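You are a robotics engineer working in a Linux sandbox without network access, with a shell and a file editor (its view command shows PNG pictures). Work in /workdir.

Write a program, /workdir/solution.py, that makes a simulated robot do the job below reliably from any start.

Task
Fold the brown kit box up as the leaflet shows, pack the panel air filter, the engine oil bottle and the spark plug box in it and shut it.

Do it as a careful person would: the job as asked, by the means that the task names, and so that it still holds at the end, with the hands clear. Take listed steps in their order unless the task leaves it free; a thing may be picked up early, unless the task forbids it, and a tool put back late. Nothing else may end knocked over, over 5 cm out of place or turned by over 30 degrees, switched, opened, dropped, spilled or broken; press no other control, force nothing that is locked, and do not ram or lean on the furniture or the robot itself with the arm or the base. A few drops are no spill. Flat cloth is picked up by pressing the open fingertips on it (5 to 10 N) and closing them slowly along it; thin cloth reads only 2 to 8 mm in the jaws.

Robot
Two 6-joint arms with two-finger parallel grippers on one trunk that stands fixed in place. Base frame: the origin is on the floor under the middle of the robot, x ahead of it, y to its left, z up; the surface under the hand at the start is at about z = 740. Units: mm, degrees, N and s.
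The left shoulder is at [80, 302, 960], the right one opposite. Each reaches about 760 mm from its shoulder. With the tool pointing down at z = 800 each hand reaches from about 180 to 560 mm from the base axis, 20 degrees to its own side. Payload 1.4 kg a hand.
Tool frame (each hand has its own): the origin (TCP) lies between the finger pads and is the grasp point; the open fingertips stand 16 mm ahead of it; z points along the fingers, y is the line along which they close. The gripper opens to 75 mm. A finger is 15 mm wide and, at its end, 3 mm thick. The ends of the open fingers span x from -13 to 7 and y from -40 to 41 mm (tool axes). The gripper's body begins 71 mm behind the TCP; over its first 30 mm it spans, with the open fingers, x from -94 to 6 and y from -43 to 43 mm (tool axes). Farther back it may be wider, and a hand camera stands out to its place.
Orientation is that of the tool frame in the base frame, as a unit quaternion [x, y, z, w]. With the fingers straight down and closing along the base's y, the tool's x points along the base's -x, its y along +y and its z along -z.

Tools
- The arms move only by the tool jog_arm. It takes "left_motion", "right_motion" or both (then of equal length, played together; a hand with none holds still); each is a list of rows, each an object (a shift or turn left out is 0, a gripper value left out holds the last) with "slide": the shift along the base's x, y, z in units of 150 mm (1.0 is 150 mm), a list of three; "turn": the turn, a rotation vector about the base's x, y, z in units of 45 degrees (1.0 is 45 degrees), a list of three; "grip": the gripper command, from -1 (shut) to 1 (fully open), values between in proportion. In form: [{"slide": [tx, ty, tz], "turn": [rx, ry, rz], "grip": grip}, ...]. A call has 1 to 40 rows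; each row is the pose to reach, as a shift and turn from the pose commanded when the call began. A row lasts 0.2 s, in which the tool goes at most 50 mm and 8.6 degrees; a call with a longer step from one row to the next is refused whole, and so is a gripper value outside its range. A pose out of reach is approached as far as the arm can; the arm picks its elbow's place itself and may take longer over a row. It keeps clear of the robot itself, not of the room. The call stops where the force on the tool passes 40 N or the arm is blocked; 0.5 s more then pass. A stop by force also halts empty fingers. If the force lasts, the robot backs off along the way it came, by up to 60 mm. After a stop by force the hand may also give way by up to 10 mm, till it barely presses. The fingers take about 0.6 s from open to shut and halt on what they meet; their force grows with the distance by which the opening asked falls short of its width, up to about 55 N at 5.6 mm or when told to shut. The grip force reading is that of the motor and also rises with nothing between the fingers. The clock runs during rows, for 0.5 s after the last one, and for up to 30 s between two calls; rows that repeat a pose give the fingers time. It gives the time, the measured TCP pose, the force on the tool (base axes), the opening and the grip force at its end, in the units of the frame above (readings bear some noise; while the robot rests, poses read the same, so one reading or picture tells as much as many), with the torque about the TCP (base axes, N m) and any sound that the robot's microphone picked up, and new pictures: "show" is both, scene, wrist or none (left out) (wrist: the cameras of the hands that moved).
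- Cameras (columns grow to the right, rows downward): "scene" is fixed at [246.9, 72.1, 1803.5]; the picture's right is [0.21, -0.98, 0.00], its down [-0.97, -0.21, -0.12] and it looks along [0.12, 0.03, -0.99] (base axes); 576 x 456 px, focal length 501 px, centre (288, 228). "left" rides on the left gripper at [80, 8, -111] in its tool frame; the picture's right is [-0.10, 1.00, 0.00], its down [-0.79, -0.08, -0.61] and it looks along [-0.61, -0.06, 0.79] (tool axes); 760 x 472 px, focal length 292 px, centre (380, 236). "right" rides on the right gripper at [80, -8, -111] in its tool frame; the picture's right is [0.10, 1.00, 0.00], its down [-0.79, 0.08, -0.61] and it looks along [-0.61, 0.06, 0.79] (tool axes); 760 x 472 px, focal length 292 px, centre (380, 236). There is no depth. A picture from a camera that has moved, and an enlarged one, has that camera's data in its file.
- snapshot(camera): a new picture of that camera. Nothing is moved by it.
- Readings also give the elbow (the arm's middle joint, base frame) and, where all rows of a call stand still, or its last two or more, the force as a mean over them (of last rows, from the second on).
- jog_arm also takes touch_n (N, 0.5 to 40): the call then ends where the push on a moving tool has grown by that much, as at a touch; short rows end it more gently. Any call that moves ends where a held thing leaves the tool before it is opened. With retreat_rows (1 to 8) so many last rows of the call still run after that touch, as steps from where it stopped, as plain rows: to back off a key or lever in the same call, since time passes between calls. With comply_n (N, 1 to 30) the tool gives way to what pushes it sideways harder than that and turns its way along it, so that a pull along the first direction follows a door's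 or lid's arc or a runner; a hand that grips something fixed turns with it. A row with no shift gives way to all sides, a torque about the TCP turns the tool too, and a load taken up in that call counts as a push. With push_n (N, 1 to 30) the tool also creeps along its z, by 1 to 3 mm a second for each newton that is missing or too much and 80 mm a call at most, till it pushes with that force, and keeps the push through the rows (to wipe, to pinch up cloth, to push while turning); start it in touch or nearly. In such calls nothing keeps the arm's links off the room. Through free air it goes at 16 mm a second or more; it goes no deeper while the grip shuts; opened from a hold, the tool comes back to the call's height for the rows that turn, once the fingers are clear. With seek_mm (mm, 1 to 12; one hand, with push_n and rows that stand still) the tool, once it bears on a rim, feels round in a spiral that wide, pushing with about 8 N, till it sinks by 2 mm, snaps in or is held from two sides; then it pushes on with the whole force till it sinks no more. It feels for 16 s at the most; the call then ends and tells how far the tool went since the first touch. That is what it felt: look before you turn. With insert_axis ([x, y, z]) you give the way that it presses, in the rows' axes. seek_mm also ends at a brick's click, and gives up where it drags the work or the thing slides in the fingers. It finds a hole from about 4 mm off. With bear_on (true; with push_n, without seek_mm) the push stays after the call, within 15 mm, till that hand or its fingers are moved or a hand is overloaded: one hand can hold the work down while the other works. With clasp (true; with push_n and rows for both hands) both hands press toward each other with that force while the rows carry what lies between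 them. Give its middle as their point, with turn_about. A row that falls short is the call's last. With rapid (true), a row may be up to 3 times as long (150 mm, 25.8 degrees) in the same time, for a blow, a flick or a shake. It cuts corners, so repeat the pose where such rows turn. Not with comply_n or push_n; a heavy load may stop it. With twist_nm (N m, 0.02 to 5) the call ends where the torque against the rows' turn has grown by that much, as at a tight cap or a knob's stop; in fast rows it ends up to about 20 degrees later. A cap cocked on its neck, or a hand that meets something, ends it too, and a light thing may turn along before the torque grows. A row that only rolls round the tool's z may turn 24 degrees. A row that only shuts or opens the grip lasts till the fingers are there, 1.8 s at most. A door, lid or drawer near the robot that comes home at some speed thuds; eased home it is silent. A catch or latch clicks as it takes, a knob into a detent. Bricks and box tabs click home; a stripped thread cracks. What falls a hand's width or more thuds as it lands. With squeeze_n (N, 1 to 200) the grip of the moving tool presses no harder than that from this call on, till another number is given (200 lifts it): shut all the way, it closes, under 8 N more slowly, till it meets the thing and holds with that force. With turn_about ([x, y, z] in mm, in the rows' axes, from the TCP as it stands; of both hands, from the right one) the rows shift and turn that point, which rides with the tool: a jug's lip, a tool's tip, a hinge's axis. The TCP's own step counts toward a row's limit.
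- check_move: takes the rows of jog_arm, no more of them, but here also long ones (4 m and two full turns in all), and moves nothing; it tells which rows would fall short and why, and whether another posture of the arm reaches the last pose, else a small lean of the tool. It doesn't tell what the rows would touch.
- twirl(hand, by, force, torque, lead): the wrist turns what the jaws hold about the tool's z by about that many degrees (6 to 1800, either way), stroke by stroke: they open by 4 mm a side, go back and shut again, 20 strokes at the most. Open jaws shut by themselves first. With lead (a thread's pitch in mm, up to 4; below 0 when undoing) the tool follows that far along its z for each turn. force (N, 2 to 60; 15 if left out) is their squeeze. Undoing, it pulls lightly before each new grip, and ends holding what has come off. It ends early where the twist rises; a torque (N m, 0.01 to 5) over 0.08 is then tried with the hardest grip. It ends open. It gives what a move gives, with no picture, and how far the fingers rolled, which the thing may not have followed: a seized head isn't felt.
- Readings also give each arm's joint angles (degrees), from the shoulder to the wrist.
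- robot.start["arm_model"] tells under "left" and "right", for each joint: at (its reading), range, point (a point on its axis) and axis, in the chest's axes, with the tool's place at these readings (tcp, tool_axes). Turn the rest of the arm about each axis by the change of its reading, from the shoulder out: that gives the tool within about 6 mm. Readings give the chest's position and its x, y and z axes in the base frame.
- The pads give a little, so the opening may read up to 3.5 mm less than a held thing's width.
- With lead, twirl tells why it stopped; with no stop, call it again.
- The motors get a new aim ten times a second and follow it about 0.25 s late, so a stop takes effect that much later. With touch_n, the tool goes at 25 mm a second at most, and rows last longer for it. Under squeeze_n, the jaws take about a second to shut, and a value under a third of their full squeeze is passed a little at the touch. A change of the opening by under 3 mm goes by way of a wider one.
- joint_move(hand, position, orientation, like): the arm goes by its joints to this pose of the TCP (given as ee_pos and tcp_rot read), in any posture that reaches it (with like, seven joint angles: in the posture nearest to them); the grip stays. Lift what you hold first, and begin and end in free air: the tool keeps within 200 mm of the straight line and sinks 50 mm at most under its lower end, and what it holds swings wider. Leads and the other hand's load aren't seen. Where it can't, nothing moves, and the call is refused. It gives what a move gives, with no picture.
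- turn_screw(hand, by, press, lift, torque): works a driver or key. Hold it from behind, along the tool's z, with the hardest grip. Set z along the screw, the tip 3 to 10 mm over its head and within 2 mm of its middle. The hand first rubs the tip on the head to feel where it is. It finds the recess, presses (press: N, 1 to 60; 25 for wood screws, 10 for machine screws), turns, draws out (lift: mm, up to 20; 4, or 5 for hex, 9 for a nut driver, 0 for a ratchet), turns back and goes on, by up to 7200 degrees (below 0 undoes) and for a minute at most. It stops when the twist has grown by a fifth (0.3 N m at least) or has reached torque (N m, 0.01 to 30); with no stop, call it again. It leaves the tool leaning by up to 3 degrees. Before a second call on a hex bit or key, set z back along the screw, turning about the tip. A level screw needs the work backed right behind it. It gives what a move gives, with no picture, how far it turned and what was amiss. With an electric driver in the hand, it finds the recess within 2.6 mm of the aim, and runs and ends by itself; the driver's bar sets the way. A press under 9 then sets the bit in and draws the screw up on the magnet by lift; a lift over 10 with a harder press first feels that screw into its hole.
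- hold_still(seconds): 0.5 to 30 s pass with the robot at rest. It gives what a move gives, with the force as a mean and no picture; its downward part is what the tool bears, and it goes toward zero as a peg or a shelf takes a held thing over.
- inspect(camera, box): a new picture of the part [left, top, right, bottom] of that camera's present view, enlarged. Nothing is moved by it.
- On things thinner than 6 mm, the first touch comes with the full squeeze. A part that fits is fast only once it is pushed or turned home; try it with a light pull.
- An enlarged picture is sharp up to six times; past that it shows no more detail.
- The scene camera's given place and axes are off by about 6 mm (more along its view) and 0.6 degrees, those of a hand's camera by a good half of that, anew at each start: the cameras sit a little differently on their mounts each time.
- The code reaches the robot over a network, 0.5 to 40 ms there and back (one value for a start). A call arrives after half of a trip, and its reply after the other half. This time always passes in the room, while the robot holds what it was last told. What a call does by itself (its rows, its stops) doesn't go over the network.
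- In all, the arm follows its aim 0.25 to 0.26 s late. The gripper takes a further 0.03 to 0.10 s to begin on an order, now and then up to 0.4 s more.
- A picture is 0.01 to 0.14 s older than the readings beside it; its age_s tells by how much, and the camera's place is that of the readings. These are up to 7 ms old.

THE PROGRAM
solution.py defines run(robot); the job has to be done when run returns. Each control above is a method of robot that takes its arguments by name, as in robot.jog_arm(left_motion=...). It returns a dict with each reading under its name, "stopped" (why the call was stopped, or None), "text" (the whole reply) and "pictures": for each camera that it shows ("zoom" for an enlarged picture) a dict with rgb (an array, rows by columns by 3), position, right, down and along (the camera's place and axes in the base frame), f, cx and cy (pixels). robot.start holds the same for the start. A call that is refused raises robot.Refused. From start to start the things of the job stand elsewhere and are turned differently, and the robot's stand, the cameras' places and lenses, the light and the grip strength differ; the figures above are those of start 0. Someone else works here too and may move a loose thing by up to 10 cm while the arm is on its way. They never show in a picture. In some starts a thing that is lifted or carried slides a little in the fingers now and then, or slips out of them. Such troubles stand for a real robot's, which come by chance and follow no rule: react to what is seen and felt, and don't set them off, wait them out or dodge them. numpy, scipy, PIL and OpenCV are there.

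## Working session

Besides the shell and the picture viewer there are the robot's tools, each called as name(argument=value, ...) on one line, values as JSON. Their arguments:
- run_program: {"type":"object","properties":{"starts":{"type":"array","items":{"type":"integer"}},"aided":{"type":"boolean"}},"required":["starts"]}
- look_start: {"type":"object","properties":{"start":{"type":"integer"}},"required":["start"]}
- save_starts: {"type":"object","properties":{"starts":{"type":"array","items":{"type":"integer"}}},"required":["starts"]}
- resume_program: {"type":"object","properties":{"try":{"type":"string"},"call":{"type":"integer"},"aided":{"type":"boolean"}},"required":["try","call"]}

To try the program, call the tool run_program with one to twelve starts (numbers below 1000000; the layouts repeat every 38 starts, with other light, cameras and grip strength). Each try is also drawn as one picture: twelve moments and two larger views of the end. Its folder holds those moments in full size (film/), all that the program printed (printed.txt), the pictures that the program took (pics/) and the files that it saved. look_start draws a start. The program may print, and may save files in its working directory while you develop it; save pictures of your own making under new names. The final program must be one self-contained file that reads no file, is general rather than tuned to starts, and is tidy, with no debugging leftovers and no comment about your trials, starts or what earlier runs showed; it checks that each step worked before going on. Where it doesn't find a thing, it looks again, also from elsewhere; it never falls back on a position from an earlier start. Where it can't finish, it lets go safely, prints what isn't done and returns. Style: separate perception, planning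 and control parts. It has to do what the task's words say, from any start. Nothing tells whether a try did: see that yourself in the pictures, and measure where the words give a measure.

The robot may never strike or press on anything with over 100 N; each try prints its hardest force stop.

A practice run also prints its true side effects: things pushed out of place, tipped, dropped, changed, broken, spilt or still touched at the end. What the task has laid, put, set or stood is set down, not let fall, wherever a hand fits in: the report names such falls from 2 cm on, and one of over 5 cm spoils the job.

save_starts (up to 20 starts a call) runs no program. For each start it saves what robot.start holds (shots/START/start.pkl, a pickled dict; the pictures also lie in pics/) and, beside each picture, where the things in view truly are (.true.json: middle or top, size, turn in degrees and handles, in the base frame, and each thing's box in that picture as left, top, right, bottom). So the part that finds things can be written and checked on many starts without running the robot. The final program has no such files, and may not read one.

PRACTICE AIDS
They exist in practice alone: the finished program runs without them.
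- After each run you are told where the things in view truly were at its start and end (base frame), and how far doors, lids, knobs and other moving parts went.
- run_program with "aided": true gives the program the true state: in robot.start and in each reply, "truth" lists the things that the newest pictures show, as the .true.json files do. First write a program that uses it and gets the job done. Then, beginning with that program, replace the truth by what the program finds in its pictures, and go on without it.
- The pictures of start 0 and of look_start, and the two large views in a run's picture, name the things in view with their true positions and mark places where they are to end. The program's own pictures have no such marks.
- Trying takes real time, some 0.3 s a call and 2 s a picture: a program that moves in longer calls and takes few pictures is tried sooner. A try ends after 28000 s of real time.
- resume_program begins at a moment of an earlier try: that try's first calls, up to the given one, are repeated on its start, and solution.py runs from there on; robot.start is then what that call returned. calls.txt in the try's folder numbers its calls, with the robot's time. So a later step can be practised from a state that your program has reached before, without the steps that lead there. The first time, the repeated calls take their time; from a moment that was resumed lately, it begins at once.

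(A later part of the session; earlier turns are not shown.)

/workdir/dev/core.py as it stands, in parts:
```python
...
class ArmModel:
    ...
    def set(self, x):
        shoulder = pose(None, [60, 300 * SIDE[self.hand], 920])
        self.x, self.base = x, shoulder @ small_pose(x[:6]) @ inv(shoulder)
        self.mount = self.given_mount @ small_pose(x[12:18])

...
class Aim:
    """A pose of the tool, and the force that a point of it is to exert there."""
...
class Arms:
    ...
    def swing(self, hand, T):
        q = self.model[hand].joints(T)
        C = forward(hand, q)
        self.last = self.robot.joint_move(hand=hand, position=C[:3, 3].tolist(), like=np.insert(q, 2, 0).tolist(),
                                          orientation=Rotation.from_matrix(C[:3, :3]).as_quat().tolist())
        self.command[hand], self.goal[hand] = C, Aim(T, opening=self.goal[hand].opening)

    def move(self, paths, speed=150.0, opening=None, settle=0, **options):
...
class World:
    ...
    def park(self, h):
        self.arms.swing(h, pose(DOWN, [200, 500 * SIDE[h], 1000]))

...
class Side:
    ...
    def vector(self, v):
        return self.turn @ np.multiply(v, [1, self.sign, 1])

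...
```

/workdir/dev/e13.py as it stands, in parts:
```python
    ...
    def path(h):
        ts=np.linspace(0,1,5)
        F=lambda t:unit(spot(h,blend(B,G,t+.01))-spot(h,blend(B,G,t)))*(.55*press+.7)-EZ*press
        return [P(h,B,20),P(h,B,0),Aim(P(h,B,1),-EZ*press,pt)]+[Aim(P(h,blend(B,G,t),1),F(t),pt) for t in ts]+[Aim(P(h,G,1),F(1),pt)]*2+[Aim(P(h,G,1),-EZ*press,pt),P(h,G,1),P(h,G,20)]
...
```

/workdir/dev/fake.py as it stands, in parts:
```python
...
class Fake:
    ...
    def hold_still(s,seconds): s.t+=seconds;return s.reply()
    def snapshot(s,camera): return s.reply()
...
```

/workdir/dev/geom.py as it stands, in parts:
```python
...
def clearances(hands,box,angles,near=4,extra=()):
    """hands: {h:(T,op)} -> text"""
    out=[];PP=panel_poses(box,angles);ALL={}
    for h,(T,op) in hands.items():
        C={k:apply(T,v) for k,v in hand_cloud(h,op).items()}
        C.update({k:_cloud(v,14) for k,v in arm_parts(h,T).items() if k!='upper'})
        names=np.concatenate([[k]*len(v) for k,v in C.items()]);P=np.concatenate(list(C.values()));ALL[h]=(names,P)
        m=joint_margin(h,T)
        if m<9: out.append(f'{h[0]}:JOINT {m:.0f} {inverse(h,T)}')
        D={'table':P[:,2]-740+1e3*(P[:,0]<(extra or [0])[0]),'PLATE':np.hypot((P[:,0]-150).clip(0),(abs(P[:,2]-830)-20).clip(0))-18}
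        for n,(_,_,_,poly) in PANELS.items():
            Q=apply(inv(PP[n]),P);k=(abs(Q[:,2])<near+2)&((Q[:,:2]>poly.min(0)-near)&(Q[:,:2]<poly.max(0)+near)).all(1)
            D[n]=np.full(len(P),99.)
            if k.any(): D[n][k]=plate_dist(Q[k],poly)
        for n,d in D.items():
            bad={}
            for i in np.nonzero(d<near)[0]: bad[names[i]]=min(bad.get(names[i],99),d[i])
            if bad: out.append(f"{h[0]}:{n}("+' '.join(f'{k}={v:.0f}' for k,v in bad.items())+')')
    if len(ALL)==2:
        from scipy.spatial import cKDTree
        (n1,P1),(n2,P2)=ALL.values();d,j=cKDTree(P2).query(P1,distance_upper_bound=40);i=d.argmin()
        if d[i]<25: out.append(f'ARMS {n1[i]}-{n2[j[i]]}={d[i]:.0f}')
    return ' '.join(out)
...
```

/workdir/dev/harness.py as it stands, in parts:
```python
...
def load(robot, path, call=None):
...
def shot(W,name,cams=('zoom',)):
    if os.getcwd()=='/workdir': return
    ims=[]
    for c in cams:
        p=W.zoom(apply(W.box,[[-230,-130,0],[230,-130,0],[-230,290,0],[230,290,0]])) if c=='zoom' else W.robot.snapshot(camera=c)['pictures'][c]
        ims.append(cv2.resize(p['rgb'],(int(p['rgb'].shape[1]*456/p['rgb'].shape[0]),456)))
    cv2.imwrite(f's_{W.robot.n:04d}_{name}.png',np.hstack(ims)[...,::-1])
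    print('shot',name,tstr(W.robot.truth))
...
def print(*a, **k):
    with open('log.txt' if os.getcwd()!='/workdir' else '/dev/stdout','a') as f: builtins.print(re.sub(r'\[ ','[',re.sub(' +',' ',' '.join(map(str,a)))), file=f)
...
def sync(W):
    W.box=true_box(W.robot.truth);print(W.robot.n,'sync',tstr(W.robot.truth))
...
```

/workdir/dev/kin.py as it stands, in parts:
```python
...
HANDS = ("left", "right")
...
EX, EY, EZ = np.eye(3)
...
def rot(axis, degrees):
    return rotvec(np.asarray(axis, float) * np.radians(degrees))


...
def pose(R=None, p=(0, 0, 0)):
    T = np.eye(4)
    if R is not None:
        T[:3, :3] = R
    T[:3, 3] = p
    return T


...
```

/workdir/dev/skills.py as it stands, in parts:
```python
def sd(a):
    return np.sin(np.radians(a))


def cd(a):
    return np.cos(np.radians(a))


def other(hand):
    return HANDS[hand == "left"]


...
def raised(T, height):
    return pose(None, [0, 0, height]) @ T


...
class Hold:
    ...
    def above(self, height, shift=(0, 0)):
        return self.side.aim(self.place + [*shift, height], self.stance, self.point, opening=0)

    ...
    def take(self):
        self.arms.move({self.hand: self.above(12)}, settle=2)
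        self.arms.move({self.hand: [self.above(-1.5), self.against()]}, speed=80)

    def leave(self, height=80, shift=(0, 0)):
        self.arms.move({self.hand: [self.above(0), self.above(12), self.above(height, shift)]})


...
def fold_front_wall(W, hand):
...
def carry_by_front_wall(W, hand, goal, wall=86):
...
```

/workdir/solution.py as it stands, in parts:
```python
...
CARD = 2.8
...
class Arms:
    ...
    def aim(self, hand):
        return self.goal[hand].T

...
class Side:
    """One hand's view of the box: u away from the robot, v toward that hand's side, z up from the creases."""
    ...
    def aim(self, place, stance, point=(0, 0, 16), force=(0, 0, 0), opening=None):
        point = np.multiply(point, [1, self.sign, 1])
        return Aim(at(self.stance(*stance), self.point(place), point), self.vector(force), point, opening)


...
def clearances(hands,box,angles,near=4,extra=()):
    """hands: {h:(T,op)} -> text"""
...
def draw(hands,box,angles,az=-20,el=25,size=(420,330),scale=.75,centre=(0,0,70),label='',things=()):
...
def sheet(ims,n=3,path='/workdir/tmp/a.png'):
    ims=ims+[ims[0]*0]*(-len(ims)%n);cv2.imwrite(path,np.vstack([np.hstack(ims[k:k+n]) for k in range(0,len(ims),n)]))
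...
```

resume_program(try="042_start26", call=86, aided=true)

```text
start 26: the program ran to its end; ended at 169 s after 31 calls; force stops 1, the hardest at 40 N; side effects: kit box is still touched; kit box front is still touched; picture: runs/048_start26/film.png
truly, at the start (base frame, mm): brown kit box middle [351.0, -29.0, 741.0], turned -103.0 degrees; panel air filter middle [518.0, 199.0, 750.0], turned 10.0 degrees; brown kit box inside top [355.0, -29.0, 743.0], turned -103.0 degrees; engine oil bottle middle [455.0, -308.0, 752.0], turned 67.0 degrees; spark plug box middle [294.0, 295.0, 752.0], turned -84.0 degrees; brown kit box right outer wall middle [324.0, -148.0, 741.0], turned to -0.0 degrees (shut 90.0, open 0.0); brown kit box right wall top middle [317.0, -180.0, 741.0], turned to 0.0 degrees (shut 90.0, open 0.0); brown kit box right front ear middle [241.0, -123.0, 741.0], turned to -0.0 degrees (shut 90.0, open 0.0); brown kit box right inner wall middle [310.0, -211.0, 741.0], turned to 0.0 degrees (shut 90.0, open 0.0); brown kit box right back ear middle [410.0, -161.0, 741.0], turned to 0.0 degrees (shut 90.0, open 0.0); brown kit box front wall middle [265.0, -10.0, 741.0], turned to 0.0 degrees (shut 90.0, open 0.0); brown kit box back wall middle [437.0, -48.0, 741.0], turned to -0.0 degrees (shut 90.0, open 0.0); brown kit box left front ear middle [292.0, 104.0, 741.0], turned to -0.0 degrees (shut 90.0, open 0.0); brown kit box right lid wing middle [500.0, -168.0, 741.0], turned to 0.0 degrees (shut 90.0, open 0.0); brown kit box lid middle [521.0, -67.0, 741.0], turned to -0.0 degrees (shut 90.0, open 0.0); brown kit box left outer wall middle [378.0, 91.0, 741.0], turned to -0.0 degrees (shut 90.0, open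 0.0)
truly, at the end (base frame, mm): brown kit box middle [419.0, -2.0, 741.0], turned -177.0 degrees; panel air filter middle [541.0, 205.0, 750.0], turned 34.0 degrees; brown kit box inside top [419.0, -6.0, 743.0], turned -177.0 degrees; engine oil bottle middle [447.0, -327.0, 752.0], turned 72.0 degrees; spark plug box middle [294.0, 295.0, 752.0], turned -84.0 degrees; brown kit box front wall middle [417.0, 38.0, 763.0], turned to 131.0 degrees (shut 90.0, open 0.0); brown kit box back wall middle [422.0, -69.0, 769.0], turned to 73.3 degrees (shut 90.0, open 0.0); brown kit box right front ear middle [301.0, 34.0, 763.0], turned to -1.0 degrees (shut 90.0, open 0.0); brown kit box right outer wall middle [296.0, -8.0, 742.0], turned to 0.7 degrees (shut 90.0, open 0.0); brown kit box right back ear middle [306.0, -75.0, 768.0], turned to -1.0 degrees (shut 90.0, open 0.0); brown kit box right wall top middle [264.0, -9.0, 742.0], turned to 0.0 degrees (shut 90.0, open 0.0); brown kit box lid middle [423.0, -95.0, 852.0], turned to -1.2 degrees (shut 90.0, open 0.0); brown kit box right lid wing middle [320.0, -100.0, 853.0], turned to 0.0 degrees (shut 90.0, open 0.0); brown kit box right inner wall middle [232.0, -11.0, 743.0], turned to -0.0 degrees (shut 90.0, open 0.0); brown kit box left front ear middle [533.0, 44.0, 763.0], turned to -0.8 degrees (shut 90.0, open 0.0); brown kit box left outer wall middle [541.0, 4.0, 742.0], turned to 0.3 degrees (shut 90.0, open 0.0)
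truly, parts that move: brown kit box right outer wall turns from 90 (shut) to 0 (open) degrees: -0 at the start, -0 to 0.7 on the way, 0.7 at the end; brown kit box right wall top turns from 90 (shut) to 0 (open) degrees: 0 at the start, 0 to 0 on the way, 0 at the end; brown kit box right front ear turns from 90 (shut) to 0 (open) degrees: -0 at the start, -1 to -0 on the way, -1 at the end; brown kit box right inner wall turns from 90 (shut) to 0 (open) degrees: 0 at the start, 0 to 0 on the way, -0 at the end; brown kit box right back ear turns from 90 (shut) to 0 (open) degrees: 0 at the start, -8 to 0.1 on the way, -1 at the end; brown kit box front wall turns from 90 (shut) to 0 (open) degrees: 0 at the start, 0 to 131 on the way, 131 at the end; brown kit box back wall turns from 90 (shut) to 0 (open) degrees: -0 at the start, -0 to 139.4 on the way, 73.3 at the end; brown kit box left front ear turns from 90 (shut) to 0 (open) degrees: -0 at the start, -0.8 to -0 on the way, -0.8 at the end
```

```bash
cd /workdir; ./lg
```

```text
runs/048_start26
92 up l e[1 0 -2] F[1 1 -19] o0.0 r e[0 2 -1] F[0 -3 -1] o0.0 box [415, 0, 741] -179 t0 F=12 B=7 lid=51
94 in l e[1 -1 -2] F[-1 -3 -16] o0.0 r e[0 4 -4] F[0 -5 0] o0.0 box [415, 0, 741] -179 t0 F=12 B=9 lid=51
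95 80 l e[0 0 -2] F[1 -3 -16] o0.0 r e[0 -2 1] F[-1 -4 5] o0.0 box [415, 1, 741] -179 t0 F=12 B=81 lid=27
96 back l e[2 1 -2] F[-1 0 -18] o0.0 r e[-1 1 -2] F[2 0 -1] o0.0 box [415, 1, 741] -179 t0 F=12 B=36 lid=27
100 145 l e[1 1 -2] F[1 1 -17] o0.0 r e[-1 1 1] F[1 -7 -10] o0.0 box [415, 1, 741] -179 t0 F=12 B=139 lid=12 RBe=-8
101 left l e[1 1 -2] F[-3 0 2] o0.0 r e[-1 -4 2] F[2 -3 -6] o0.0 box [416, 8, 741] -178 t0 F=12 B=137 lid=13 RBe=-5
102 lid back l e[1 1 -2] F[0 -2 2] o0.0 r e[0 -5 2] F[2 -3 -7] o0.0 box [416, 9, 741] -178 t0 F=12 B=136 lid=-27 tuck=-1 LBe=-4 RBe=-4
107 back l e[3 1 -2] F[0 0 -17] o0.0 r e[0 0 0] F[0 -1 -1] o0.0 box [416, 9, 741] -178 t0 F=12 B=76 lid=-1 tuck=-1 RBe=-1
112 held l e[1 0 1] F[-1 -1 1] o0.0 r e[-1 0 -1] F[0 1 -18] o0.0 box [416, 9, 741] -178 t0 F=12 B=76 lid=-1 LBe=-1 RBe=-1
115 in l e[-1 3 -4] F[3 -5 -2] o0.0 r e[-3 0 -1] F[0 -6 -17] o0.0 box [416, 9, 741] -178 t0 F=17 B=76 lid=-1 LBe=-1 RBe=-1
run:861 main:900 fold_front_wall:689 turn:647 move:368 RuntimeError('stopped in row 15 (right hand): the force on the tool passed its limit at 40 N (the readings are from after the stop); the commanded pose is now the measured one')
last call 116
real 103
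```

View /workdir/tmp/a.png

```text
The path /workdir/tmp/a.png does not exist. Please provide a valid path.
```

```bash
cd /workdir; tail -3 runs/048_start26/calls.txt | cut -c1-400; python3 -c "
import cv2;i=cv2.imread('runs/048_start26/film.png');print(i.shape);i=cv2.imread(sorted(__import__('glob').glob('runs/048_start26/film/*'))[-1]);print(i.shape)"; ls runs/048_start26/film
```

```text
115 164.8 s jog_arm
116 168.6 s jog_arm
117 168.6 s inspect
(1000, 1280, 3)
(400, 640, 3)
00_111s.png
01_114s.png
02_114s.png
03_121s.png
04_128s.png
05_137s.png
06_137s.png
07_144s.png
08_152s.png
09_161s.png
10_161s.png
11_169s.png
```

View /workdir/runs/048_start26/film.png

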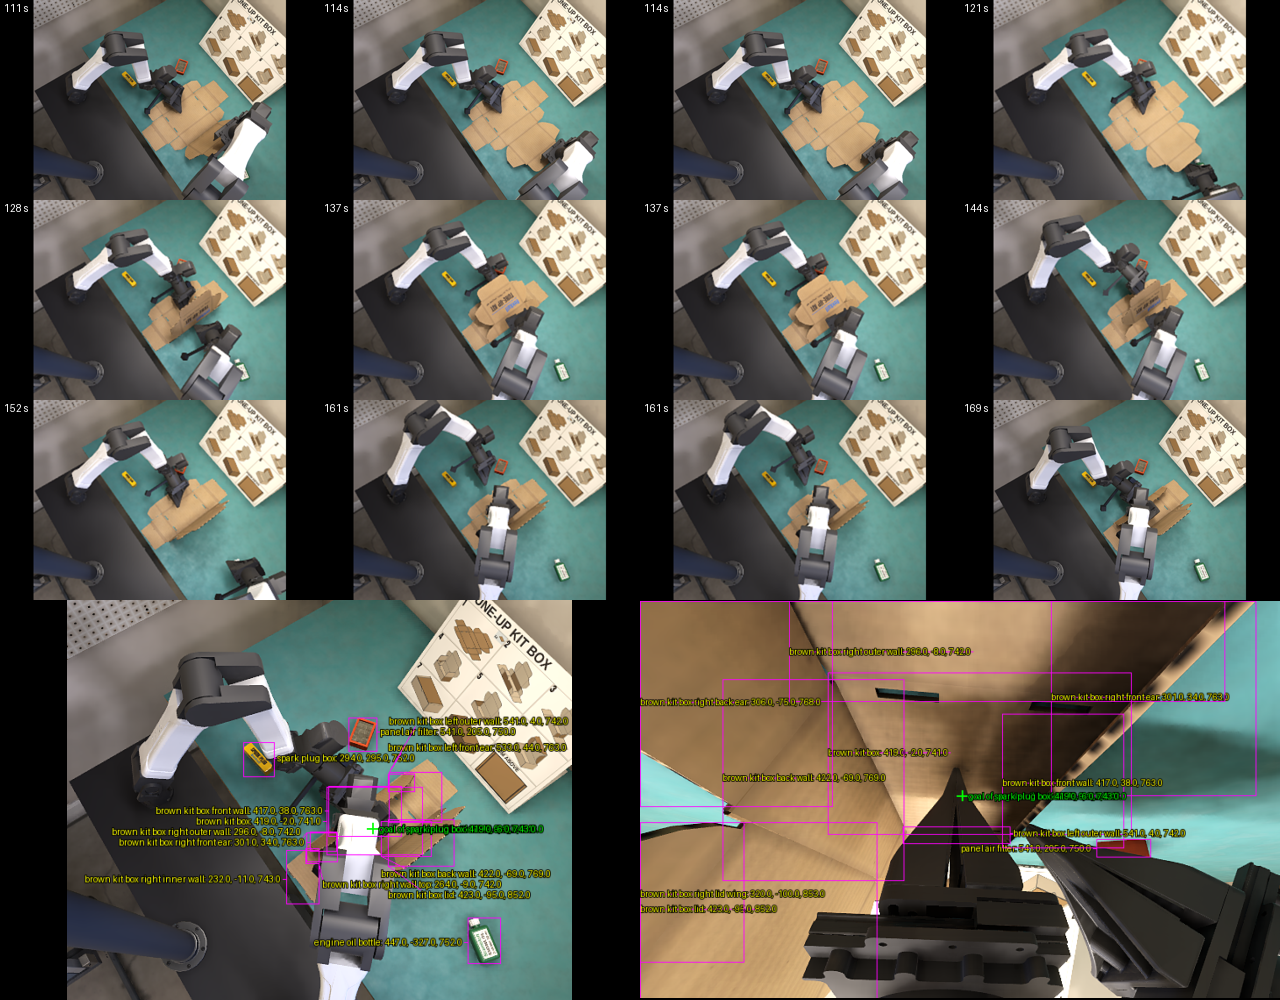

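```bash
cd /workdir; cat > dev/e16.py <<'E'
def main(robot):
    W=load(robot,'048_start26',call=109);A=W.arms;robot=W.robot
    robot.snapshot(camera='scene');sync(W)
    fold_front_wall(W,'left')
    W.park('left')
    carry_by_front_wall(W,'right',pose(rot(EZ,-90),[415,0,741.4]))
    W.park('right')
    shot(W,'a',('scene',))
E
./mk dev/e16.py
```

```text
dry ok 40 s
```

resume_program(try="048_start26", call=109, aided=true)

```text
start 26: the program ran to its end; ended at 195 s after 22 calls; force stops 0; side effects: none; picture: runs/049_start26/film.png
truly, at the start (base frame, mm): brown kit box middle [351.0, -29.0, 741.0], turned -103.0 degrees; panel air filter middle [518.0, 199.0, 750.0], turned 10.0 degrees; brown kit box inside top [355.0, -29.0, 743.0], turned -103.0 degrees; engine oil bottle middle [455.0, -308.0, 752.0], turned 67.0 degrees; spark plug box middle [294.0, 295.0, 752.0], turned -84.0 degrees; brown kit box right outer wall middle [324.0, -148.0, 741.0], turned to -0.0 degrees (shut 90.0, open 0.0); brown kit box right wall top middle [317.0, -180.0, 741.0], turned to 0.0 degrees (shut 90.0, open 0.0); brown kit box right front ear middle [241.0, -123.0, 741.0], turned to -0.0 degrees (shut 90.0, open 0.0); brown kit box right inner wall middle [310.0, -211.0, 741.0], turned to 0.0 degrees (shut 90.0, open 0.0); brown kit box right back ear middle [410.0, -161.0, 741.0], turned to 0.0 degrees (shut 90.0, open 0.0); brown kit box front wall middle [265.0, -10.0, 741.0], turned to 0.0 degrees (shut 90.0, open 0.0); brown kit box back wall middle [437.0, -48.0, 741.0], turned to -0.0 degrees (shut 90.0, open 0.0); brown kit box left front ear middle [292.0, 104.0, 741.0], turned to -0.0 degrees (shut 90.0, open 0.0);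 brown kit box right lid wing middle [500.0, -168.0, 741.0], turned to 0.0 degrees (shut 90.0, open 0.0); brown kit box lid middle [521.0, -67.0, 741.0], turned to -0.0 degrees (shut 90.0, open 0.0); brown kit box left outer wall middle [378.0, 91.0, 741.0], turned to -0.0 degrees (shut 90.0, open 0.0)
truly, at the end (base frame, mm): brown kit box middle [416.0, 3.0, 741.0], turned -90.0 degrees; panel air filter middle [519.0, 238.0, 750.0], turned -2.0 degrees; brown kit box inside top [420.0, 3.0, 743.0], turned -90.0 degrees; engine oil bottle middle [447.0, -327.0, 752.0], turned 72.0 degrees; spark plug box middle [294.0, 295.0, 752.0], turned -84.0 degrees
truly, parts that move: brown kit box right outer wall turns from 90 (shut) to 0 (open) degrees: -0 at the start, -0 to 0.2 on the way, 0 at the end; brown kit box right wall top turns from 90 (shut) to 0 (open) degrees: 0 at the start, 0 to 0 on the way, 0 at the end; brown kit box right front ear turns from 90 (shut) to 0 (open) degrees: -0 at the start, -14.9 to -0 on the way, -0.7 at the end; brown kit box right inner wall turns from 90 (shut) to 0 (open) degrees: 0 at the start, 0 to 0 on the way, -0 at the end; brown kit box right back ear turns from 90 (shut) to 0 (open) degrees: 0 at the start, -8 to 0.1 on the way, -1 at the end; brown kit box front wall turns from 90 (shut) to 0 (open) degrees: 0 at the start, 0 to 141.9 on the way, 83.7 at the end; brown kit box back wall turns from 90 (shut) to 0 (open) degrees: -0 at the start, -0 to 139.4 on the way, 74.3 at the end; brown kit box left front ear turns from 90 (shut) to 0 (open) degrees: -0 at the start, -14.9 to -0 on the way, -0.7 at the end
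```

```bash
cd /workdir; ./lg
```

```text
runs/049_start26
110 sync box [416, 9, 741] -178 t0 F=12 B=76 lid=-1 tuck=-1
113 held l e[1 1 1] F[0 -1 1] o0.0 r e[-1 -1 0] F[-1 1 -19] o0.0 box [416, 9, 741] -178 t0 F=12 B=76 lid=-1 LBe=-1 RBe=-1
116 in l e[-1 1 -2] F[1 -1 -2] o0.0 r e[-1 -2 -1] F[-1 -4 -19] o0.0 box [416, 9, 741] -178 t0 F=13 B=76 lid=-1 RBe=-1
117 145 l e[-2 1 0] F[2 -9 -9] o0.0 r e[-1 -3 0] F[-1 1 -18] o0.0 box [416, 9, 741] -178 t0 F=140 B=76 lid=-1 LFe=-10 RFe=-10 RBe=-1
119 back l e[-1 1 0] F[0 0 1] o0.0 r e[-2 0 -1] F[1 -1 -18] o0.0 box [416, 9, 741] -178 t0 F=84 B=76 lid=-1 LFe=-1 RFe=-1 RBe=-1
125 gripped r e[0 1 -2] F[0 0 -1] o2.3 box [417, 8, 741] -178 t0 F=85 B=76 lid=-1 LFe=-1 RFe=-1 RBe=-1
126 carried r e[0 0 0] F[3 -2 -1] o2.3 box [416, 3, 744] -90 t1 F=84 B=75 lid=-1 LFe=-1 RFe=-1 RBe=-1
shot a box [416, 3, 741] -90 t0 
last call 130
real 75
```

```bash
cd /workdir; cat >> dev/skills.py <<'E'


def ear_point(end, wall, angle, radius, height, behind):
    """A place behind the outer face of the front (end -1) or back (end 1) ear."""
    inward, out = radius * sd(angle) - behind * cd(angle), radius * cd(angle) + behind * sd(angle)
    return np.array([end * (59 + height * cd(wall) - inward * sd(wall)), 90 + out, height * sd(wall) + inward * cd(wall)])


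def back_ear_aim(side, angle, wall=76, push=0):
    stance = [np.interp(angle, (0, 60, 110, 150), v) for v in ((10, 35, 35, 30), (55, 45, 20, 0), (0, 0, 0, 0), (0, 20, 70, 90))]
    place = ear_point(1, wall, angle, np.interp(angle, (90, 150), (44, 41)), np.interp(angle, (60, 130), (24, 11)), 4)
    return side.aim(place, stance, force=(-push * cd(angle), -push * sd(angle), 0), opening=0)


def front_ear_aim(side, angle, wall=88):
    corner = ear_point(-1, wall, angle, 40, 28, CARD / 2)
    opening = 52 if angle < 90 else corner[0] + 62
    return side.aim(corner - [opening / 2, 0, 0], (0, 0, 0, 90), (6, 0, 16), opening=opening)
E
cat > dev/e16.py <<'E'
def main(robot): pass
E
./mk dev/e16.py >/dev/null; cat > tmp/g1.py <<'E'
import sys;sys.path.insert(0,'/workdir')
from solution import *
ims=[]
for x in (395,450):
    B=pose(rot(EZ,-90),[x,0,741.4]);l,r=Side(B,'left'),Side(B,'right')
    def chk(tag,al,ar,ang,pic=0):
        H={s.hand:(a.T,a.opening or 0) for s,a in((l,al),(r,ar)) if a}
        print(x,tag,clearances(H,B,ang).replace('r:table(f-0=3) r:floor(f+0=2 f-0=-0)',''))
        if pic and x<400: ims.append(draw(H,B,ang,az=-25,el=30,label=tag))
    hold=r.aim((0,25,1.4),(20,35),(6,2,16))
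    for a in (-20,0,30,60,90,120,150,170): chk(f'b{a}',back_ear_aim(l,a),hold,{'F':84,'B':76,'LBe':max(a,0)},a in(0,90,170))
    for a in (-20,45,90,130,172): chk(f'f{a}',front_ear_aim(l,a),hold,{'F':88,'B':76,'LBe':95,'LFe':max(a,0)},a in(-20,90,172))
sheet(ims)
E
python3 tmp/g1.py
```

```text
395 b-20 l:LBe(f-1=3) r:table(f+0=4 f-0=3) r:floor(f+0=1 f-0=-0) r:Rw(f-3=4)
395 b0 l:LBe(f+0=-1 f+1=2 f-0=-1 f-1=-1) r:table(f+0=4 f-0=3) r:floor(f+0=1 f-0=-0) r:Rw(f-3=4)
395 b30 l:LBe(f+0=-1 f+1=3 f-0=-1 f-1=-1) r:table(f+0=4 f-0=3) r:floor(f+0=1 f-0=-0) r:Rw(f-3=4)
395 b60 l:LBe(f+0=-0 f-0=-1 f-1=1) r:table(f+0=4 f-0=3) r:floor(f+0=1 f-0=-0) r:Rw(f-3=4)
395 b90 l:LBe(f+0=-1 f+1=0 f-0=-1 f-1=-1) r:table(f+0=4 f-0=3) r:floor(f+0=1 f-0=-0) r:Rw(f-3=4)
395 b120 l:LBe(f+0=-1 f+1=-1 f-0=-1 f-1=1) r:table(f+0=4 f-0=3) r:floor(f+0=1 f-0=-0) r:Rw(f-3=4) ARMS body-body=19
395 b150 l:LBe(f+0=-1 f+1=1 f-0=-0) r:table(f+0=4 f-0=3) r:floor(f+0=1 f-0=-0) r:Rw(f-3=4) ARMS body-body=1
395 b170 l:LBe(f+0=0 f-0=1) r:table(f+0=4 f-0=3) r:floor(f+0=1 f-0=-0) r:Rw(f-3=4) ARMS body-body=0
395 f-20 l:F(f+1=0) l:LFe(f+1=1) r:table(f+0=4 f-0=3) r:floor(f+0=1 f-0=-0) r:Rw(f-3=4)
395 f45 l:LFe(f+0=-1 f+1=-1) r:table(f+0=4 f-0=3) r:floor(f+0=1 f-0=-0) r:Rw(f-3=4)
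395 f90 l:F(f-0=-0 f-1=-1) l:LFe(f+0=-1 f+1=-0 f-0=1 f-1=1) r:table(f+0=4 f-0=3) r:floor(f+0=1 f-0=-0) r:Rw(f-3=4) ARMS f+3-body=23
395 f130 l:F(f-0=-0 f-1=-1) l:LFe(f+0=-1 f+1=-1) r:table(f+0=4 f-0=3) r:floor(f+0=1 f-0=-0) r:Rw(f-3=4) ARMS f+3-body=2
395 f172 l:F(f-0=-0 f-1=-1) l:LFe(f+0=-1 f+1=-0) r:table(f+0=4 f-0=3) r:floor(f+0=1 f-0=-0) r:Rw(f-3=4) ARMS body-body=1
450 b-20 l:LBe(f-1=3) r:table(f+0=4 f-0=3) r:floor(f+0=1 f-0=-0) r:Rw(f-3=4)
450 b0 l:LBe(f+0=-1 f+1=2 f-0=-1 f-1=-1) r:table(f+0=4 f-0=3) r:floor(f+0=1 f-0=-0) r:Rw(f-3=4)
450 b30 l:LBe(f+0=-1 f+1=3 f-0=-1 f-1=-1) r:table(f+0=4 f-0=3) r:floor(f+0=1 f-0=-0) r:Rw(f-3=4)
450 b60 l:LBe(f+0=-0 f-0=-1 f-1=1) r:table(f+0=4 f-0=3) r:floor(f+0=1 f-0=-0) r:Rw(f-3=4)
450 b90 l:LBe(f+0=-1 f+1=0 f-0=-1 f-1=-1) r:table(f+0=4 f-0=3) r:floor(f+0=1 f-0=-0) r:Rw(f-3=4)
450 b120 l:LBe(f+0=-1 f+1=-1 f-0=-1 f-1=1) r:table(f+0=4 f-0=3) r:floor(f+0=1 f-0=-0) r:Rw(f-3=4) ARMS body-body=19
450 b150 l:LBe(f+0=-1 f+1=1 f-0=-0) r:table(f+0=4 f-0=3) r:floor(f+0=1 f-0=-0) r:Rw(f-3=4) ARMS body-body=1
450 b170 l:LBe(f+0=0 f-0=1) r:table(f+0=4 f-0=3) r:floor(f+0=1 f-0=-0) r:Rw(f-3=4) ARMS body-body=0
450 f-20 l:F(f+1=0) l:LFe(f+1=1) r:table(f+0=4 f-0=3) r:floor(f+0=1 f-0=-0) r:Rw(f-3=4)
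450 f45 l:LFe(f+0=-1 f+1=-1) r:table(f+0=4 f-0=3) r:floor(f+0=1 f-0=-0) r:Rw(f-3=4)
450 f90 l:F(f-0=-0 f-1=-1) l:LFe(f+0=-1 f+1=-0 f-0=1 f-1=1) r:table(f+0=4 f-0=3) r:floor(f+0=1 f-0=-0) r:Rw(f-3=4) ARMS f+3-body=23
450 f130 l:F(f-0=-0 f-1=-1) l:LFe(f+0=-1 f+1=-1) r:table(f+0=4 f-0=3) r:floor(f+0=1 f-0=-0) r:Rw(f-3=4) ARMS f+3-body=2
450 f172 l:F(f-0=-0 f-1=-1) l:LFe(f+0=-1 f+1=-0) r:table(f+0=4 f-0=3) r:floor(f+0=1 f-0=-0) r:Rw(f-3=4) ARMS body-body=1
```

View /workdir/tmp/a.png

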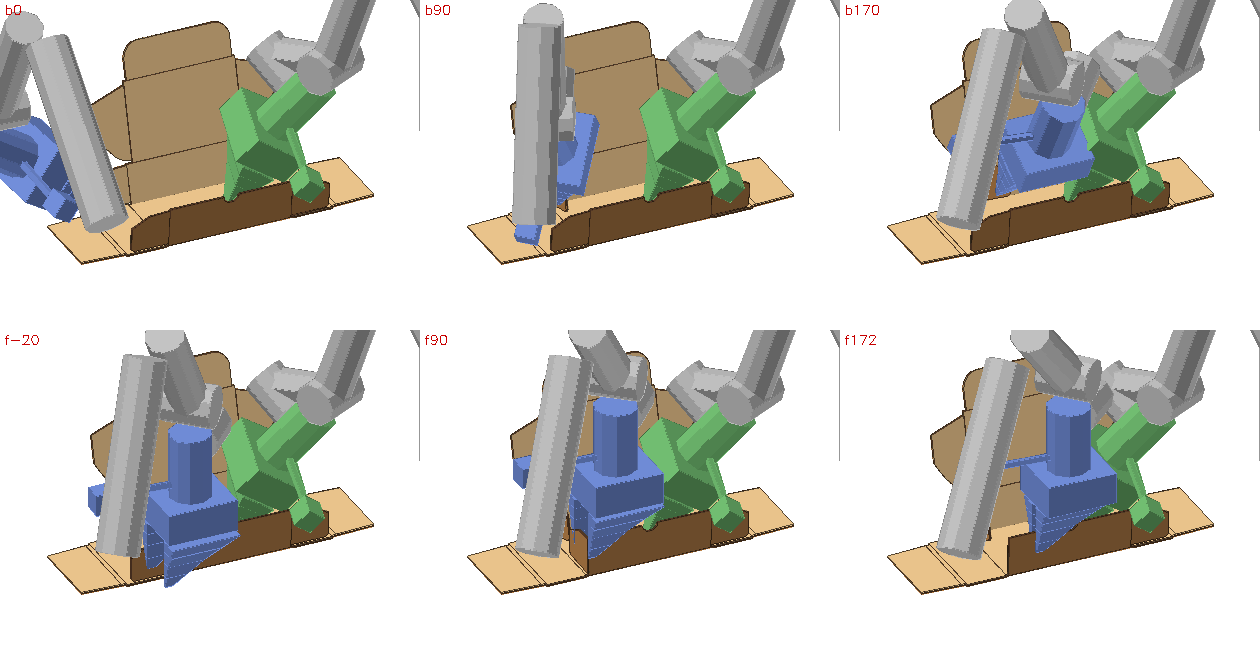

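```bash
cd /workdir; python3 - <<'E'
s=open('dev/skills.py').read()
s=s.replace("(0, 20, 70, 90))]","(0, -15, -45, -60))]").replace("(55, 45, 20, 0), (0, 0, 0, 0)","(55, 45, 20, 5), (0, 0, 0, 0)").replace("((10, 35, 35, 30)","((10, 35, 35, 38)")
s=s[:s.index('def front_ear_aim')]+'''def front_ear_aim(side, angle, wall=88):
    corner = ear_point(-1, wall, angle, 40, 49, CARD / 2)
    opening = 56 if angle < 90 else corner[0] + np.interp(angle, (90, 130), (74, 63))
    return side.aim(corner - [opening / 2, 0, 0], (0, 0, 0, 90), (-24, 0, 0), opening=opening)
'''
open('dev/skills.py','w').write(s)
s=open('dev/geom.py').read()
s=s.replace("            if bad: out","            if bad and not (n in('table','floor') and set(bad)<={'f+0','f-0'} and min(bad.values())>-1): out")
open('dev/geom.py','w').write(s)
E
./mk dev/e16.py >/dev/null; sed -i 's/(0,25,1.4),(20,35)/(-5,40,1.4),(20,40)/' tmp/g1.py; python3 tmp/g1.py
```

```text
395 b-20 l:LBe(f-1=3)
395 b0 l:LBe(f+0=-1 f+1=2 f-0=-1 f-1=-1)
395 b30 l:LBe(f+0=-1 f+1=3 f-0=-1 f-1=-1)
395 b60 l:LBe(f+0=-1 f-0=-1 f-1=2)
395 b90 l:LBe(f+0=-1 f-0=-1 f-1=2)
395 b120 l:LBe(f+0=-0 f-0=-1)
395 b150 l:LBe(f+0=2 f-0=0)
395 b170 l:LBe(f+0=1 f-0=0)
395 f-20 
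395 f45 l:LFe(f+0=-1 f+1=-1)
395 f90 l:LFe(f+0=0 f+1=0)
395 f130 l:F(f-0=1 f-1=0) l:LFe(f+0=0 f+1=0 f-0=1 f-1=1)
395 f172 l:F(f-0=1 f-1=0) l:LFe(f+0=0 f+1=0 f-0=2 f-1=2)
450 b-20 l:LBe(f-1=3)
450 b0 l:LBe(f+0=-1 f+1=2 f-0=-1 f-1=-1)
450 b30 l:LBe(f+0=-1 f+1=3 f-0=-1 f-1=-1)
450 b60 l:LBe(f+0=-1 f-0=-1 f-1=2)
450 b90 l:LBe(f+0=-1 f-0=-1 f-1=2)
450 b120 l:LBe(f+0=-0 f-0=-1)
450 b150 l:LBe(f+0=2 f-0=0)
450 b170 l:LBe(f+0=1 f-0=0)
450 f-20 
450 f45 l:LFe(f+0=-1 f+1=-1)
450 f90 l:LFe(f+0=0 f+1=0)
450 f130 l:F(f-0=1 f-1=0) l:LFe(f+0=0 f+1=0 f-0=1 f-1=1)
450 f172 l:F(f-0=1 f-1=0) l:LFe(f+0=0 f+1=0 f-0=2 f-1=2)
```

```bash
cd /workdir; cat >> dev/skills.py <<'E'


def fold_ears(W, hand, back=170, front=170, dwell=(6, 6)):
    A, side = W.arms, Side(W.box, hand)
    A.swing(hand, raised(back_ear_aim(side, -25).T, 30) @ pose(None, [0, 0, -60]))
    A.move({hand: [Aim(pose(None, side.vector((0, 30, 0))) @ back_ear_aim(side, -25).T, opening=0), back_ear_aim(side, -25)]})
    for angles in (range(-10, 50, 15), range(50, 100, 15), range(110, 141, 15), (155, back)):
        A.move({hand: [back_ear_aim(side, a, push=np.clip(a / 15, 0, 1.8)) for a in angles]})
        W.note(angles[-1])
    A.last = W.robot.hold_still(seconds=dwell[0])
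    A.move({hand: [back_ear_aim(side, a) for a in range(150, 59, -15)]})
    W.note("back")
    A.move({hand: [side.aim((0, 150, 80), (30, 30)), raised(front_ear_aim(side, -25).T, 50), front_ear_aim(side, -25)]}, opening={hand: 56})
    for angles in (range(-10, 50, 15), range(50, 100, 15), range(110, 141, 15), (155, front)):
        A.move({hand: [front_ear_aim(side, a) for a in angles]})
        W.note(angles[-1])
    A.last = W.robot.hold_still(seconds=dwell[1])
    A.move({hand: [front_ear_aim(side, a) for a in range(150, 59, -15)]})
    W.note("back")
    A.move({hand: raised(A.aim(hand), 60)})
E
cat > dev/e16.py <<'E'
def main(robot):
    W=load(robot,'049_start26',call=129);A=W.arms;robot=W.robot
    robot.snapshot(camera='scene');sync(W)
    for h,k in (('left',{}),('right',dict(back=180,front=176,dwell=(8,1)))):
        hold=Hold(W,other(h),-5,40,(20,40),(6,2,16),14)
        A.swing(hold.hand,hold.above(90).T);hold.take()
        fold_ears(W,h,**k)
        hold.leave(90)
    for h in HANDS: W.park(h)
    shot(W,'a',('zoom',))
E
./mk dev/e16.py
```

```text
dry ok 85 s
```

resume_program(try="049_start26", call=129, aided=true)

```text
start 26: the program ran to its end; ended at 280 s after 45 calls; force stops 0; side effects: none; picture: runs/050_start26/film.png
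truly, at the start (base frame, mm): brown kit box middle [351.0, -29.0, 741.0], turned -103.0 degrees; panel air filter middle [518.0, 199.0, 750.0], turned 10.0 degrees; brown kit box inside top [355.0, -29.0, 743.0], turned -103.0 degrees; engine oil bottle middle [455.0, -308.0, 752.0], turned 67.0 degrees; spark plug box middle [294.0, 295.0, 752.0], turned -84.0 degrees; brown kit box right outer wall middle [324.0, -148.0, 741.0], turned to -0.0 degrees (shut 90.0, open 0.0); brown kit box right wall top middle [317.0, -180.0, 741.0], turned to 0.0 degrees (shut 90.0, open 0.0); brown kit box right front ear middle [241.0, -123.0, 741.0], turned to -0.0 degrees (shut 90.0, open 0.0); brown kit box right inner wall middle [310.0, -211.0, 741.0], turned to 0.0 degrees (shut 90.0, open 0.0); brown kit box right back ear middle [410.0, -161.0, 741.0], turned to 0.0 degrees (shut 90.0, open 0.0); brown kit box front wall middle [265.0, -10.0, 741.0], turned to 0.0 degrees (shut 90.0, open 0.0); brown kit box back wall middle [437.0, -48.0, 741.0], turned to -0.0 degrees (shut 90.0, open 0.0); brown kit box left front ear middle [292.0, 104.0, 741.0], turned to -0.0 degrees (shut 90.0, open 0.0); brown kit box right lid wing middle [500.0, -168.0, 741.0], turned to 0.0 degrees (shut 90.0, open 0.0); brown kit box lid middle [521.0, -67.0, 741.0], turned to -0.0 degrees (shut 90.0, open 0.0); brown kit box left outer wall middle [378.0, 91.0, 741.0], turned to -0.0 degrees (shut 90.0, open 0.0)
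truly, at the end (base frame, mm): brown kit box middle [431.0, 9.0, 741.0], turned -88.0 degrees; panel air filter middle [522.0, 239.0, 750.0], turned 0.0 degrees; brown kit box inside top [435.0, 9.0, 743.0], turned -88.0 degrees; engine oil bottle middle [447.0, -327.0, 752.0], turned 72.0 degrees; spark plug box middle [294.0, 295.0, 752.0], turned -84.0 degrees
truly, parts that move: brown kit box right outer wall turns from 90 (shut) to 0 (open) degrees: -0 at the start, -0 to 0.1 on the way, 0 at the end; brown kit box right wall top turns from 90 (shut) to 0 (open) degrees: 0 at the start, 0 to 0 on the way, -0 at the end; brown kit box right front ear turns from 90 (shut) to 0 (open) degrees: -0 at the start, -14.9 to 1.1 on the way, -1.2 at the end; brown kit box right inner wall turns from 90 (shut) to 0 (open) degrees: 0 at the start, 0 to 0 on the way, -0 at the end; brown kit box right back ear turns from 90 (shut) to 0 (open) degrees: 0 at the start, -1 to 172 on the way, 102.1 at the end; brown kit box front wall turns from 90 (shut) to 0 (open) degrees: 0 at the start, 0 to 141.9 on the way, 74.7 at the end; brown kit box back wall turns from 90 (shut) to 0 (open) degrees: -0 at the start, -0 to 86.9 on the way, 76.6 at the end; brown kit box left front ear turns from 90 (shut) to 0 (open) degrees: -0 at the start, -14.9 to 113.1 on the way, 63 at the end
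```

```bash
cd /workdir; ./lg
```

```text
runs/050_start26
130 sync box [416, 3, 741] -90 t0 
136 35 l e[-3 -1 -1] F[-4 0 3] o0.0 r e[-1 2 -2] F[0 0 -12] o0.0 box [416, 3, 741] -90 t0 F=84 B=78 LFe=-1 RFe=-1 LBe=45 RBe=-1
137 95 l e[0 -3 3] F[1 -1 2] o0.0 r e[-1 2 -2] F[0 0 -11] o0.0 box [416, 3, 741] -90 t0 F=84 B=76 LFe=-1 RFe=-1 LBe=99 RBe=-1
138 140 l e[3 -3 4] F[3 -3 0] o0.0 r e[-1 2 -2] F[0 0 -11] o0.0 box [416, 3, 741] -90 t0 F=84 B=72 LFe=-1 RFe=-1 LBe=142 RBe=-1
139 170 l e[4 -1 3] F[4 -2 -2] o0.0 r e[-2 2 -2] F[2 0 -12] o0.0 box [416, 3, 741] -90 t0 F=84 B=68 lid=-1 RFe=-1 LBe=167 RBe=-1
141 back l e[0 1 0] F[2 1 -3] o0.0 r e[-1 2 -2] F[1 0 -12] o0.0 box [416, 3, 741] -90 t0 F=84 B=67 LFe=-1 RFe=-1 LBe=99 RBe=-1
143 35 l e[-7 5 0] F[4 -2 -2] o55.6 r e[-1 2 -2] F[0 0 -12] o0.0 box [416, 3, 741] -90 t0 F=91 B=67 LFe=16 RFe=-1 RBe=-1
144 95 l e[7 9 3] F[1 -4 -2] o51.9 r e[-1 3 -2] F[0 -1 -12] o0.0 box [416, 3, 741] -90 t0 F=87 B=67 LFe=65 RFe=-1 LBe=99 RBe=-1
145 140 l e[3 26 7] F[0 -8 -4] o28.8 r e[-2 2 -1] F[1 -1 -14] o0.0 box [414, 2, 741] -88 t0 F=84 B=67 LFe=83 RFe=-1 LBe=99 RBe=-1
146 170 l e[3 27 10] F[-2 -4 -8] o10.1 r e[-3 3 -2] F[2 -1 -12] o0.0 box [414, 2, 741] -88 t0 F=76 B=67 LFe=108 RFe=-1 LBe=99 RBe=-1
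148 back l e[1 1 1] F[-3 3 1] o56.3 r e[-3 2 -2] F[2 -1 -13] o0.0 box [414, 2, 741] -88 t0 F=67 B=67 LFe=66 RFe=-1 LBe=99 RBe=-1
156 35 l e[5 -3 8] F[2 -2 -23] o0.0 r e[-2 -2 -1] F[-4 0 2] o0.0 box [425, 5, 743] -92 t1 F=71 B=86 Rw=-1 LFe=68 RFe=-1 LBe=102 RBe=43 Lo=1
157 95 l e[6 -4 8] F[1 -1 -23] o0.0 r e[-1 -3 2] F[1 -1 3] o0.0 box [425, 5, 743] -92 t1 F=71 B=86 Rw=-1 LFe=68 LBe=101 RBe=99 Lo=1
158 140 l e[6 -3 8] F[1 -1 -22] o0.0 r e[2 -3 3] F[4 -2 -3] o0.0 box [425, 5, 743] -92 t1 F=71 B=86 Rw=-1 LFe=67 LBe=101 RBe=140 Lo=1
159 180 l e[6 -3 8] F[1 0 -22] o0.0 r e[0 1 0] F[5 -1 -1] o0.0 box [425, 5, 743] -92 t1 F=71 B=86 lid=-4 Rw=-1 LFe=67 LBe=101 RBe=172 Lo=1
161 back l e[6 -3 7] F[1 -1 -22] o0.0 r e[1 1 0] F[0 0 -1] o0.0 box [426, 5, 743] -91 t1 F=71 B=86 Rw=-1 LFe=66 LBe=101 RBe=102 Lo=1
163 35 l e[7 -3 8] F[1 -1 -22] o0.0 r e[0 1 1] F[3 -1 -1] o56.1 box [427, 5, 743] -91 t1 F=72 B=86 LFe=66 LBe=101 RBe=102 Lo=1
164 95 l e[6 -3 8] F[1 0 -22] o0.0 r e[-1 2 0] F[2 -3 -1] o52.1 box [427, 5, 743] -91 t1 F=72 B=86 LFe=66 LBe=101 RBe=102 Lo=1
165 140 l e[7 -2 7] F[1 -1 -22] o0.0 r e[-1 4 0] F[1 -2 0] o29.0 box [430, 7, 744] -89 t1 F=72 B=87 LFe=67 RFe=1 LBe=102 RBe=102 Lo=2
166 176 l e[10 -1 6] F[0 -1 -22] o0.0 r e[8 10 2] F[-4 -2 0] o8.0 box [432, 9, 744] -88 t2 F=74 B=86 LFe=67 RFe=-3 LBe=103 RBe=102 Lo=2
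168 back l e[10 -1 6] F[-1 0 -21] o0.0 r e[1 2 0] F[-2 1 1] o55.6 box [432, 9, 744] -88 t1 F=74 B=86 LFe=67 RFe=-1 LBe=103 RBe=102 Lo=2
shot a box [431, 9, 741] -88 t0 
last call 173
real 172
```

```bash
cd /workdir; python3 - <<'E'
s=open('dev/skills.py').read()
s=s[:s.index('def back_ear_aim')]+'''EAR_STANCES = {1: ((10, 35, 35, 38), (55, 45, 20, 5), (0, 0, 0, 0), (0, -15, -45, -60)),
               -1: ((35, 25, 10, 0), (10, 20, 22, 15), (0, 0, 0, 0), (-60, -55, -40, -10))}


def ear_aim(side, end, angle, push=0):
    stance = [np.interp(angle, (0, 60, 110, 150), v) for v in EAR_STANCES[end]]
    place = ear_point(end, 80 - 4 * end, angle, np.interp(angle, (60, 110), (44, 41)), np.interp(angle, (80, 140), (24, 10)), 4)
    return side.aim(place, stance, force=(-end * push * cd(angle), -push * sd(angle), 0), opening=0)


def fold_ears(W, hand):
    A, side = W.arms, Side(W.box, hand)
    for end in (1, -1):
        start = ear_aim(side, end, -25).T
        near = pose(None, side.vector((0, 30, 0) if end > 0 else (0, 0, 50))) @ start
        if end > 0:
            A.swing(hand, raised(start, 30) @ pose(None, [0, 0, -60]))
        A.move({hand: [near, start]}, opening={hand: 0})
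        for angles in (range(-10, 100, 15), range(110, 171, 15)):
            A.move({hand: [ear_aim(side, end, a, np.clip(a / 15, 0, 1.5)) for a in angles]})
            W.note(angles[-1])
        A.last = W.robot.hold_still(seconds=6)
        A.move({hand: [ear_aim(side, end, a) for a in range(150, 59, -15)] + [side.aim((0, 150, 80), (30, 30))]})
        W.note("back")
'''
open('dev/skills.py','w').write(s)
E
cat > dev/e16.py <<'E'
def main(robot):
    W=load(robot,'049_start26',call=129);A=W.arms;robot=W.robot
    robot.snapshot(camera='scene');sync(W)
    for h in HANDS:
        hold=Hold(W,other(h),-5,20,(15,25),(6,2,16),14)
        A.swing(hold.hand,hold.above(90).T);hold.take()
        fold_ears(W,h)
        hold.leave(90)
    for h in HANDS: W.park(h)
    shot(W,'a',('zoom',))
E
./mk dev/e16.py; python3 - <<'E'
s=open('/workdir/tmp/g1.py').read()
s=s[:s.index("    hold=")]+'''    hold=r.aim((-5,20,1.4),(15,25),(6,2,16))
    for a in (170,): chk(f'b{a}',ear_aim(l,1,a),hold,{'F':84,'B':76,'LBe':max(a,0),'RBe':100,'RFe':100},a in(0,90,170))
    for a in (-25,0,45,90,110,130,150,172): chk(f'f{a}',ear_aim(l,-1,a),hold,{'F':84,'B':70,'LBe':100,'LFe':max(a,0)},a in(-20,90,172))
'''
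open('/workdir/tmp/g1.py','w').write(s)
E
python3 tmp/g1.py
```

```text
dry ok 85 s
395 b170 l:LBe(f+0=1 f-0=0) r:lid(f-3=2 body=3) r:RFe(body=-1) r:Rw(f-3=2 body=2) ARMS cam-body=21
395 f-25 
395 f0 l:LFe(f+0=-0 f-0=-1 f-1=1)
395 f45 l:LFe(f+0=1 f-0=-1 f-1=2)
395 f90 l:LFe(f+0=-1 f+1=4 f-0=-1 f-1=-0)
395 f110 l:LFe(f+0=-1 f+1=2 f-0=-1 f-1=-0)
395 f130 l:LFe(f+0=-1 f+1=1 f-0=-1 f-1=-1 f-2=3)
395 f150 l:LFe(f+0=-1 f+1=0 f-0=-1 f-1=-1 f-2=2) l:LBe(f+2=-1 f+3=2 f-2=-0 f-3=2)
395 f172 l:F(f+0=2 f+1=3 f+2=3 f+3=3 f-0=2 f-1=4) l:LFe(f+0=-1 f+1=-1 f+2=1 f+3=3 f-0=-1 f-1=-1 f-2=1) l:LBe(f+3=3)
450 b170 l:LBe(f+0=1 f-0=0) r:lid(f-3=2 body=3) r:RFe(body=-1) r:Rw(f-3=2 body=2) ARMS cam-body=21
450 f-25 
450 f0 l:LFe(f+0=-0 f-0=-1 f-1=1)
450 f45 l:LFe(f+0=1 f-0=-1 f-1=2)
450 f90 l:LFe(f+0=-1 f+1=4 f-0=-1 f-1=-0)
450 f110 l:LFe(f+0=-1 f+1=2 f-0=-1 f-1=-0)
450 f130 l:LFe(f+0=-1 f+1=1 f-0=-1 f-1=-1 f-2=3)
450 f150 l:LFe(f+0=-1 f+1=0 f-0=-1 f-1=-1 f-2=2) l:LBe(f+2=-1 f+3=2 f-2=-0 f-3=2)
450 f172 l:F(f+0=2 f+1=3 f+2=3 f+3=3 f-0=2 f-1=4) l:LFe(f+0=-1 f+1=-1 f+2=1 f+3=3 f-0=-1 f-1=-1 f-2=1) l:LBe(f+3=3)
```

```bash
cd /workdir; sed -i 's/((35, 25, 10, 0), (10, 20, 22, 15), (0, 0, 0, 0), (-60, -55, -40, -10))/((35, 25, 5, -5), (10, 20, 25, 24), (0, 0, 0, 0), (-60, -55, -40, -20))/' dev/skills.py; sed -i 's/-5,20,(15,25),(6,2,16),14/-10,125,(20,30),(6,2,16),14/' dev/e16.py; ./mk dev/e16.py
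```

```text
dry ok 87 s
```

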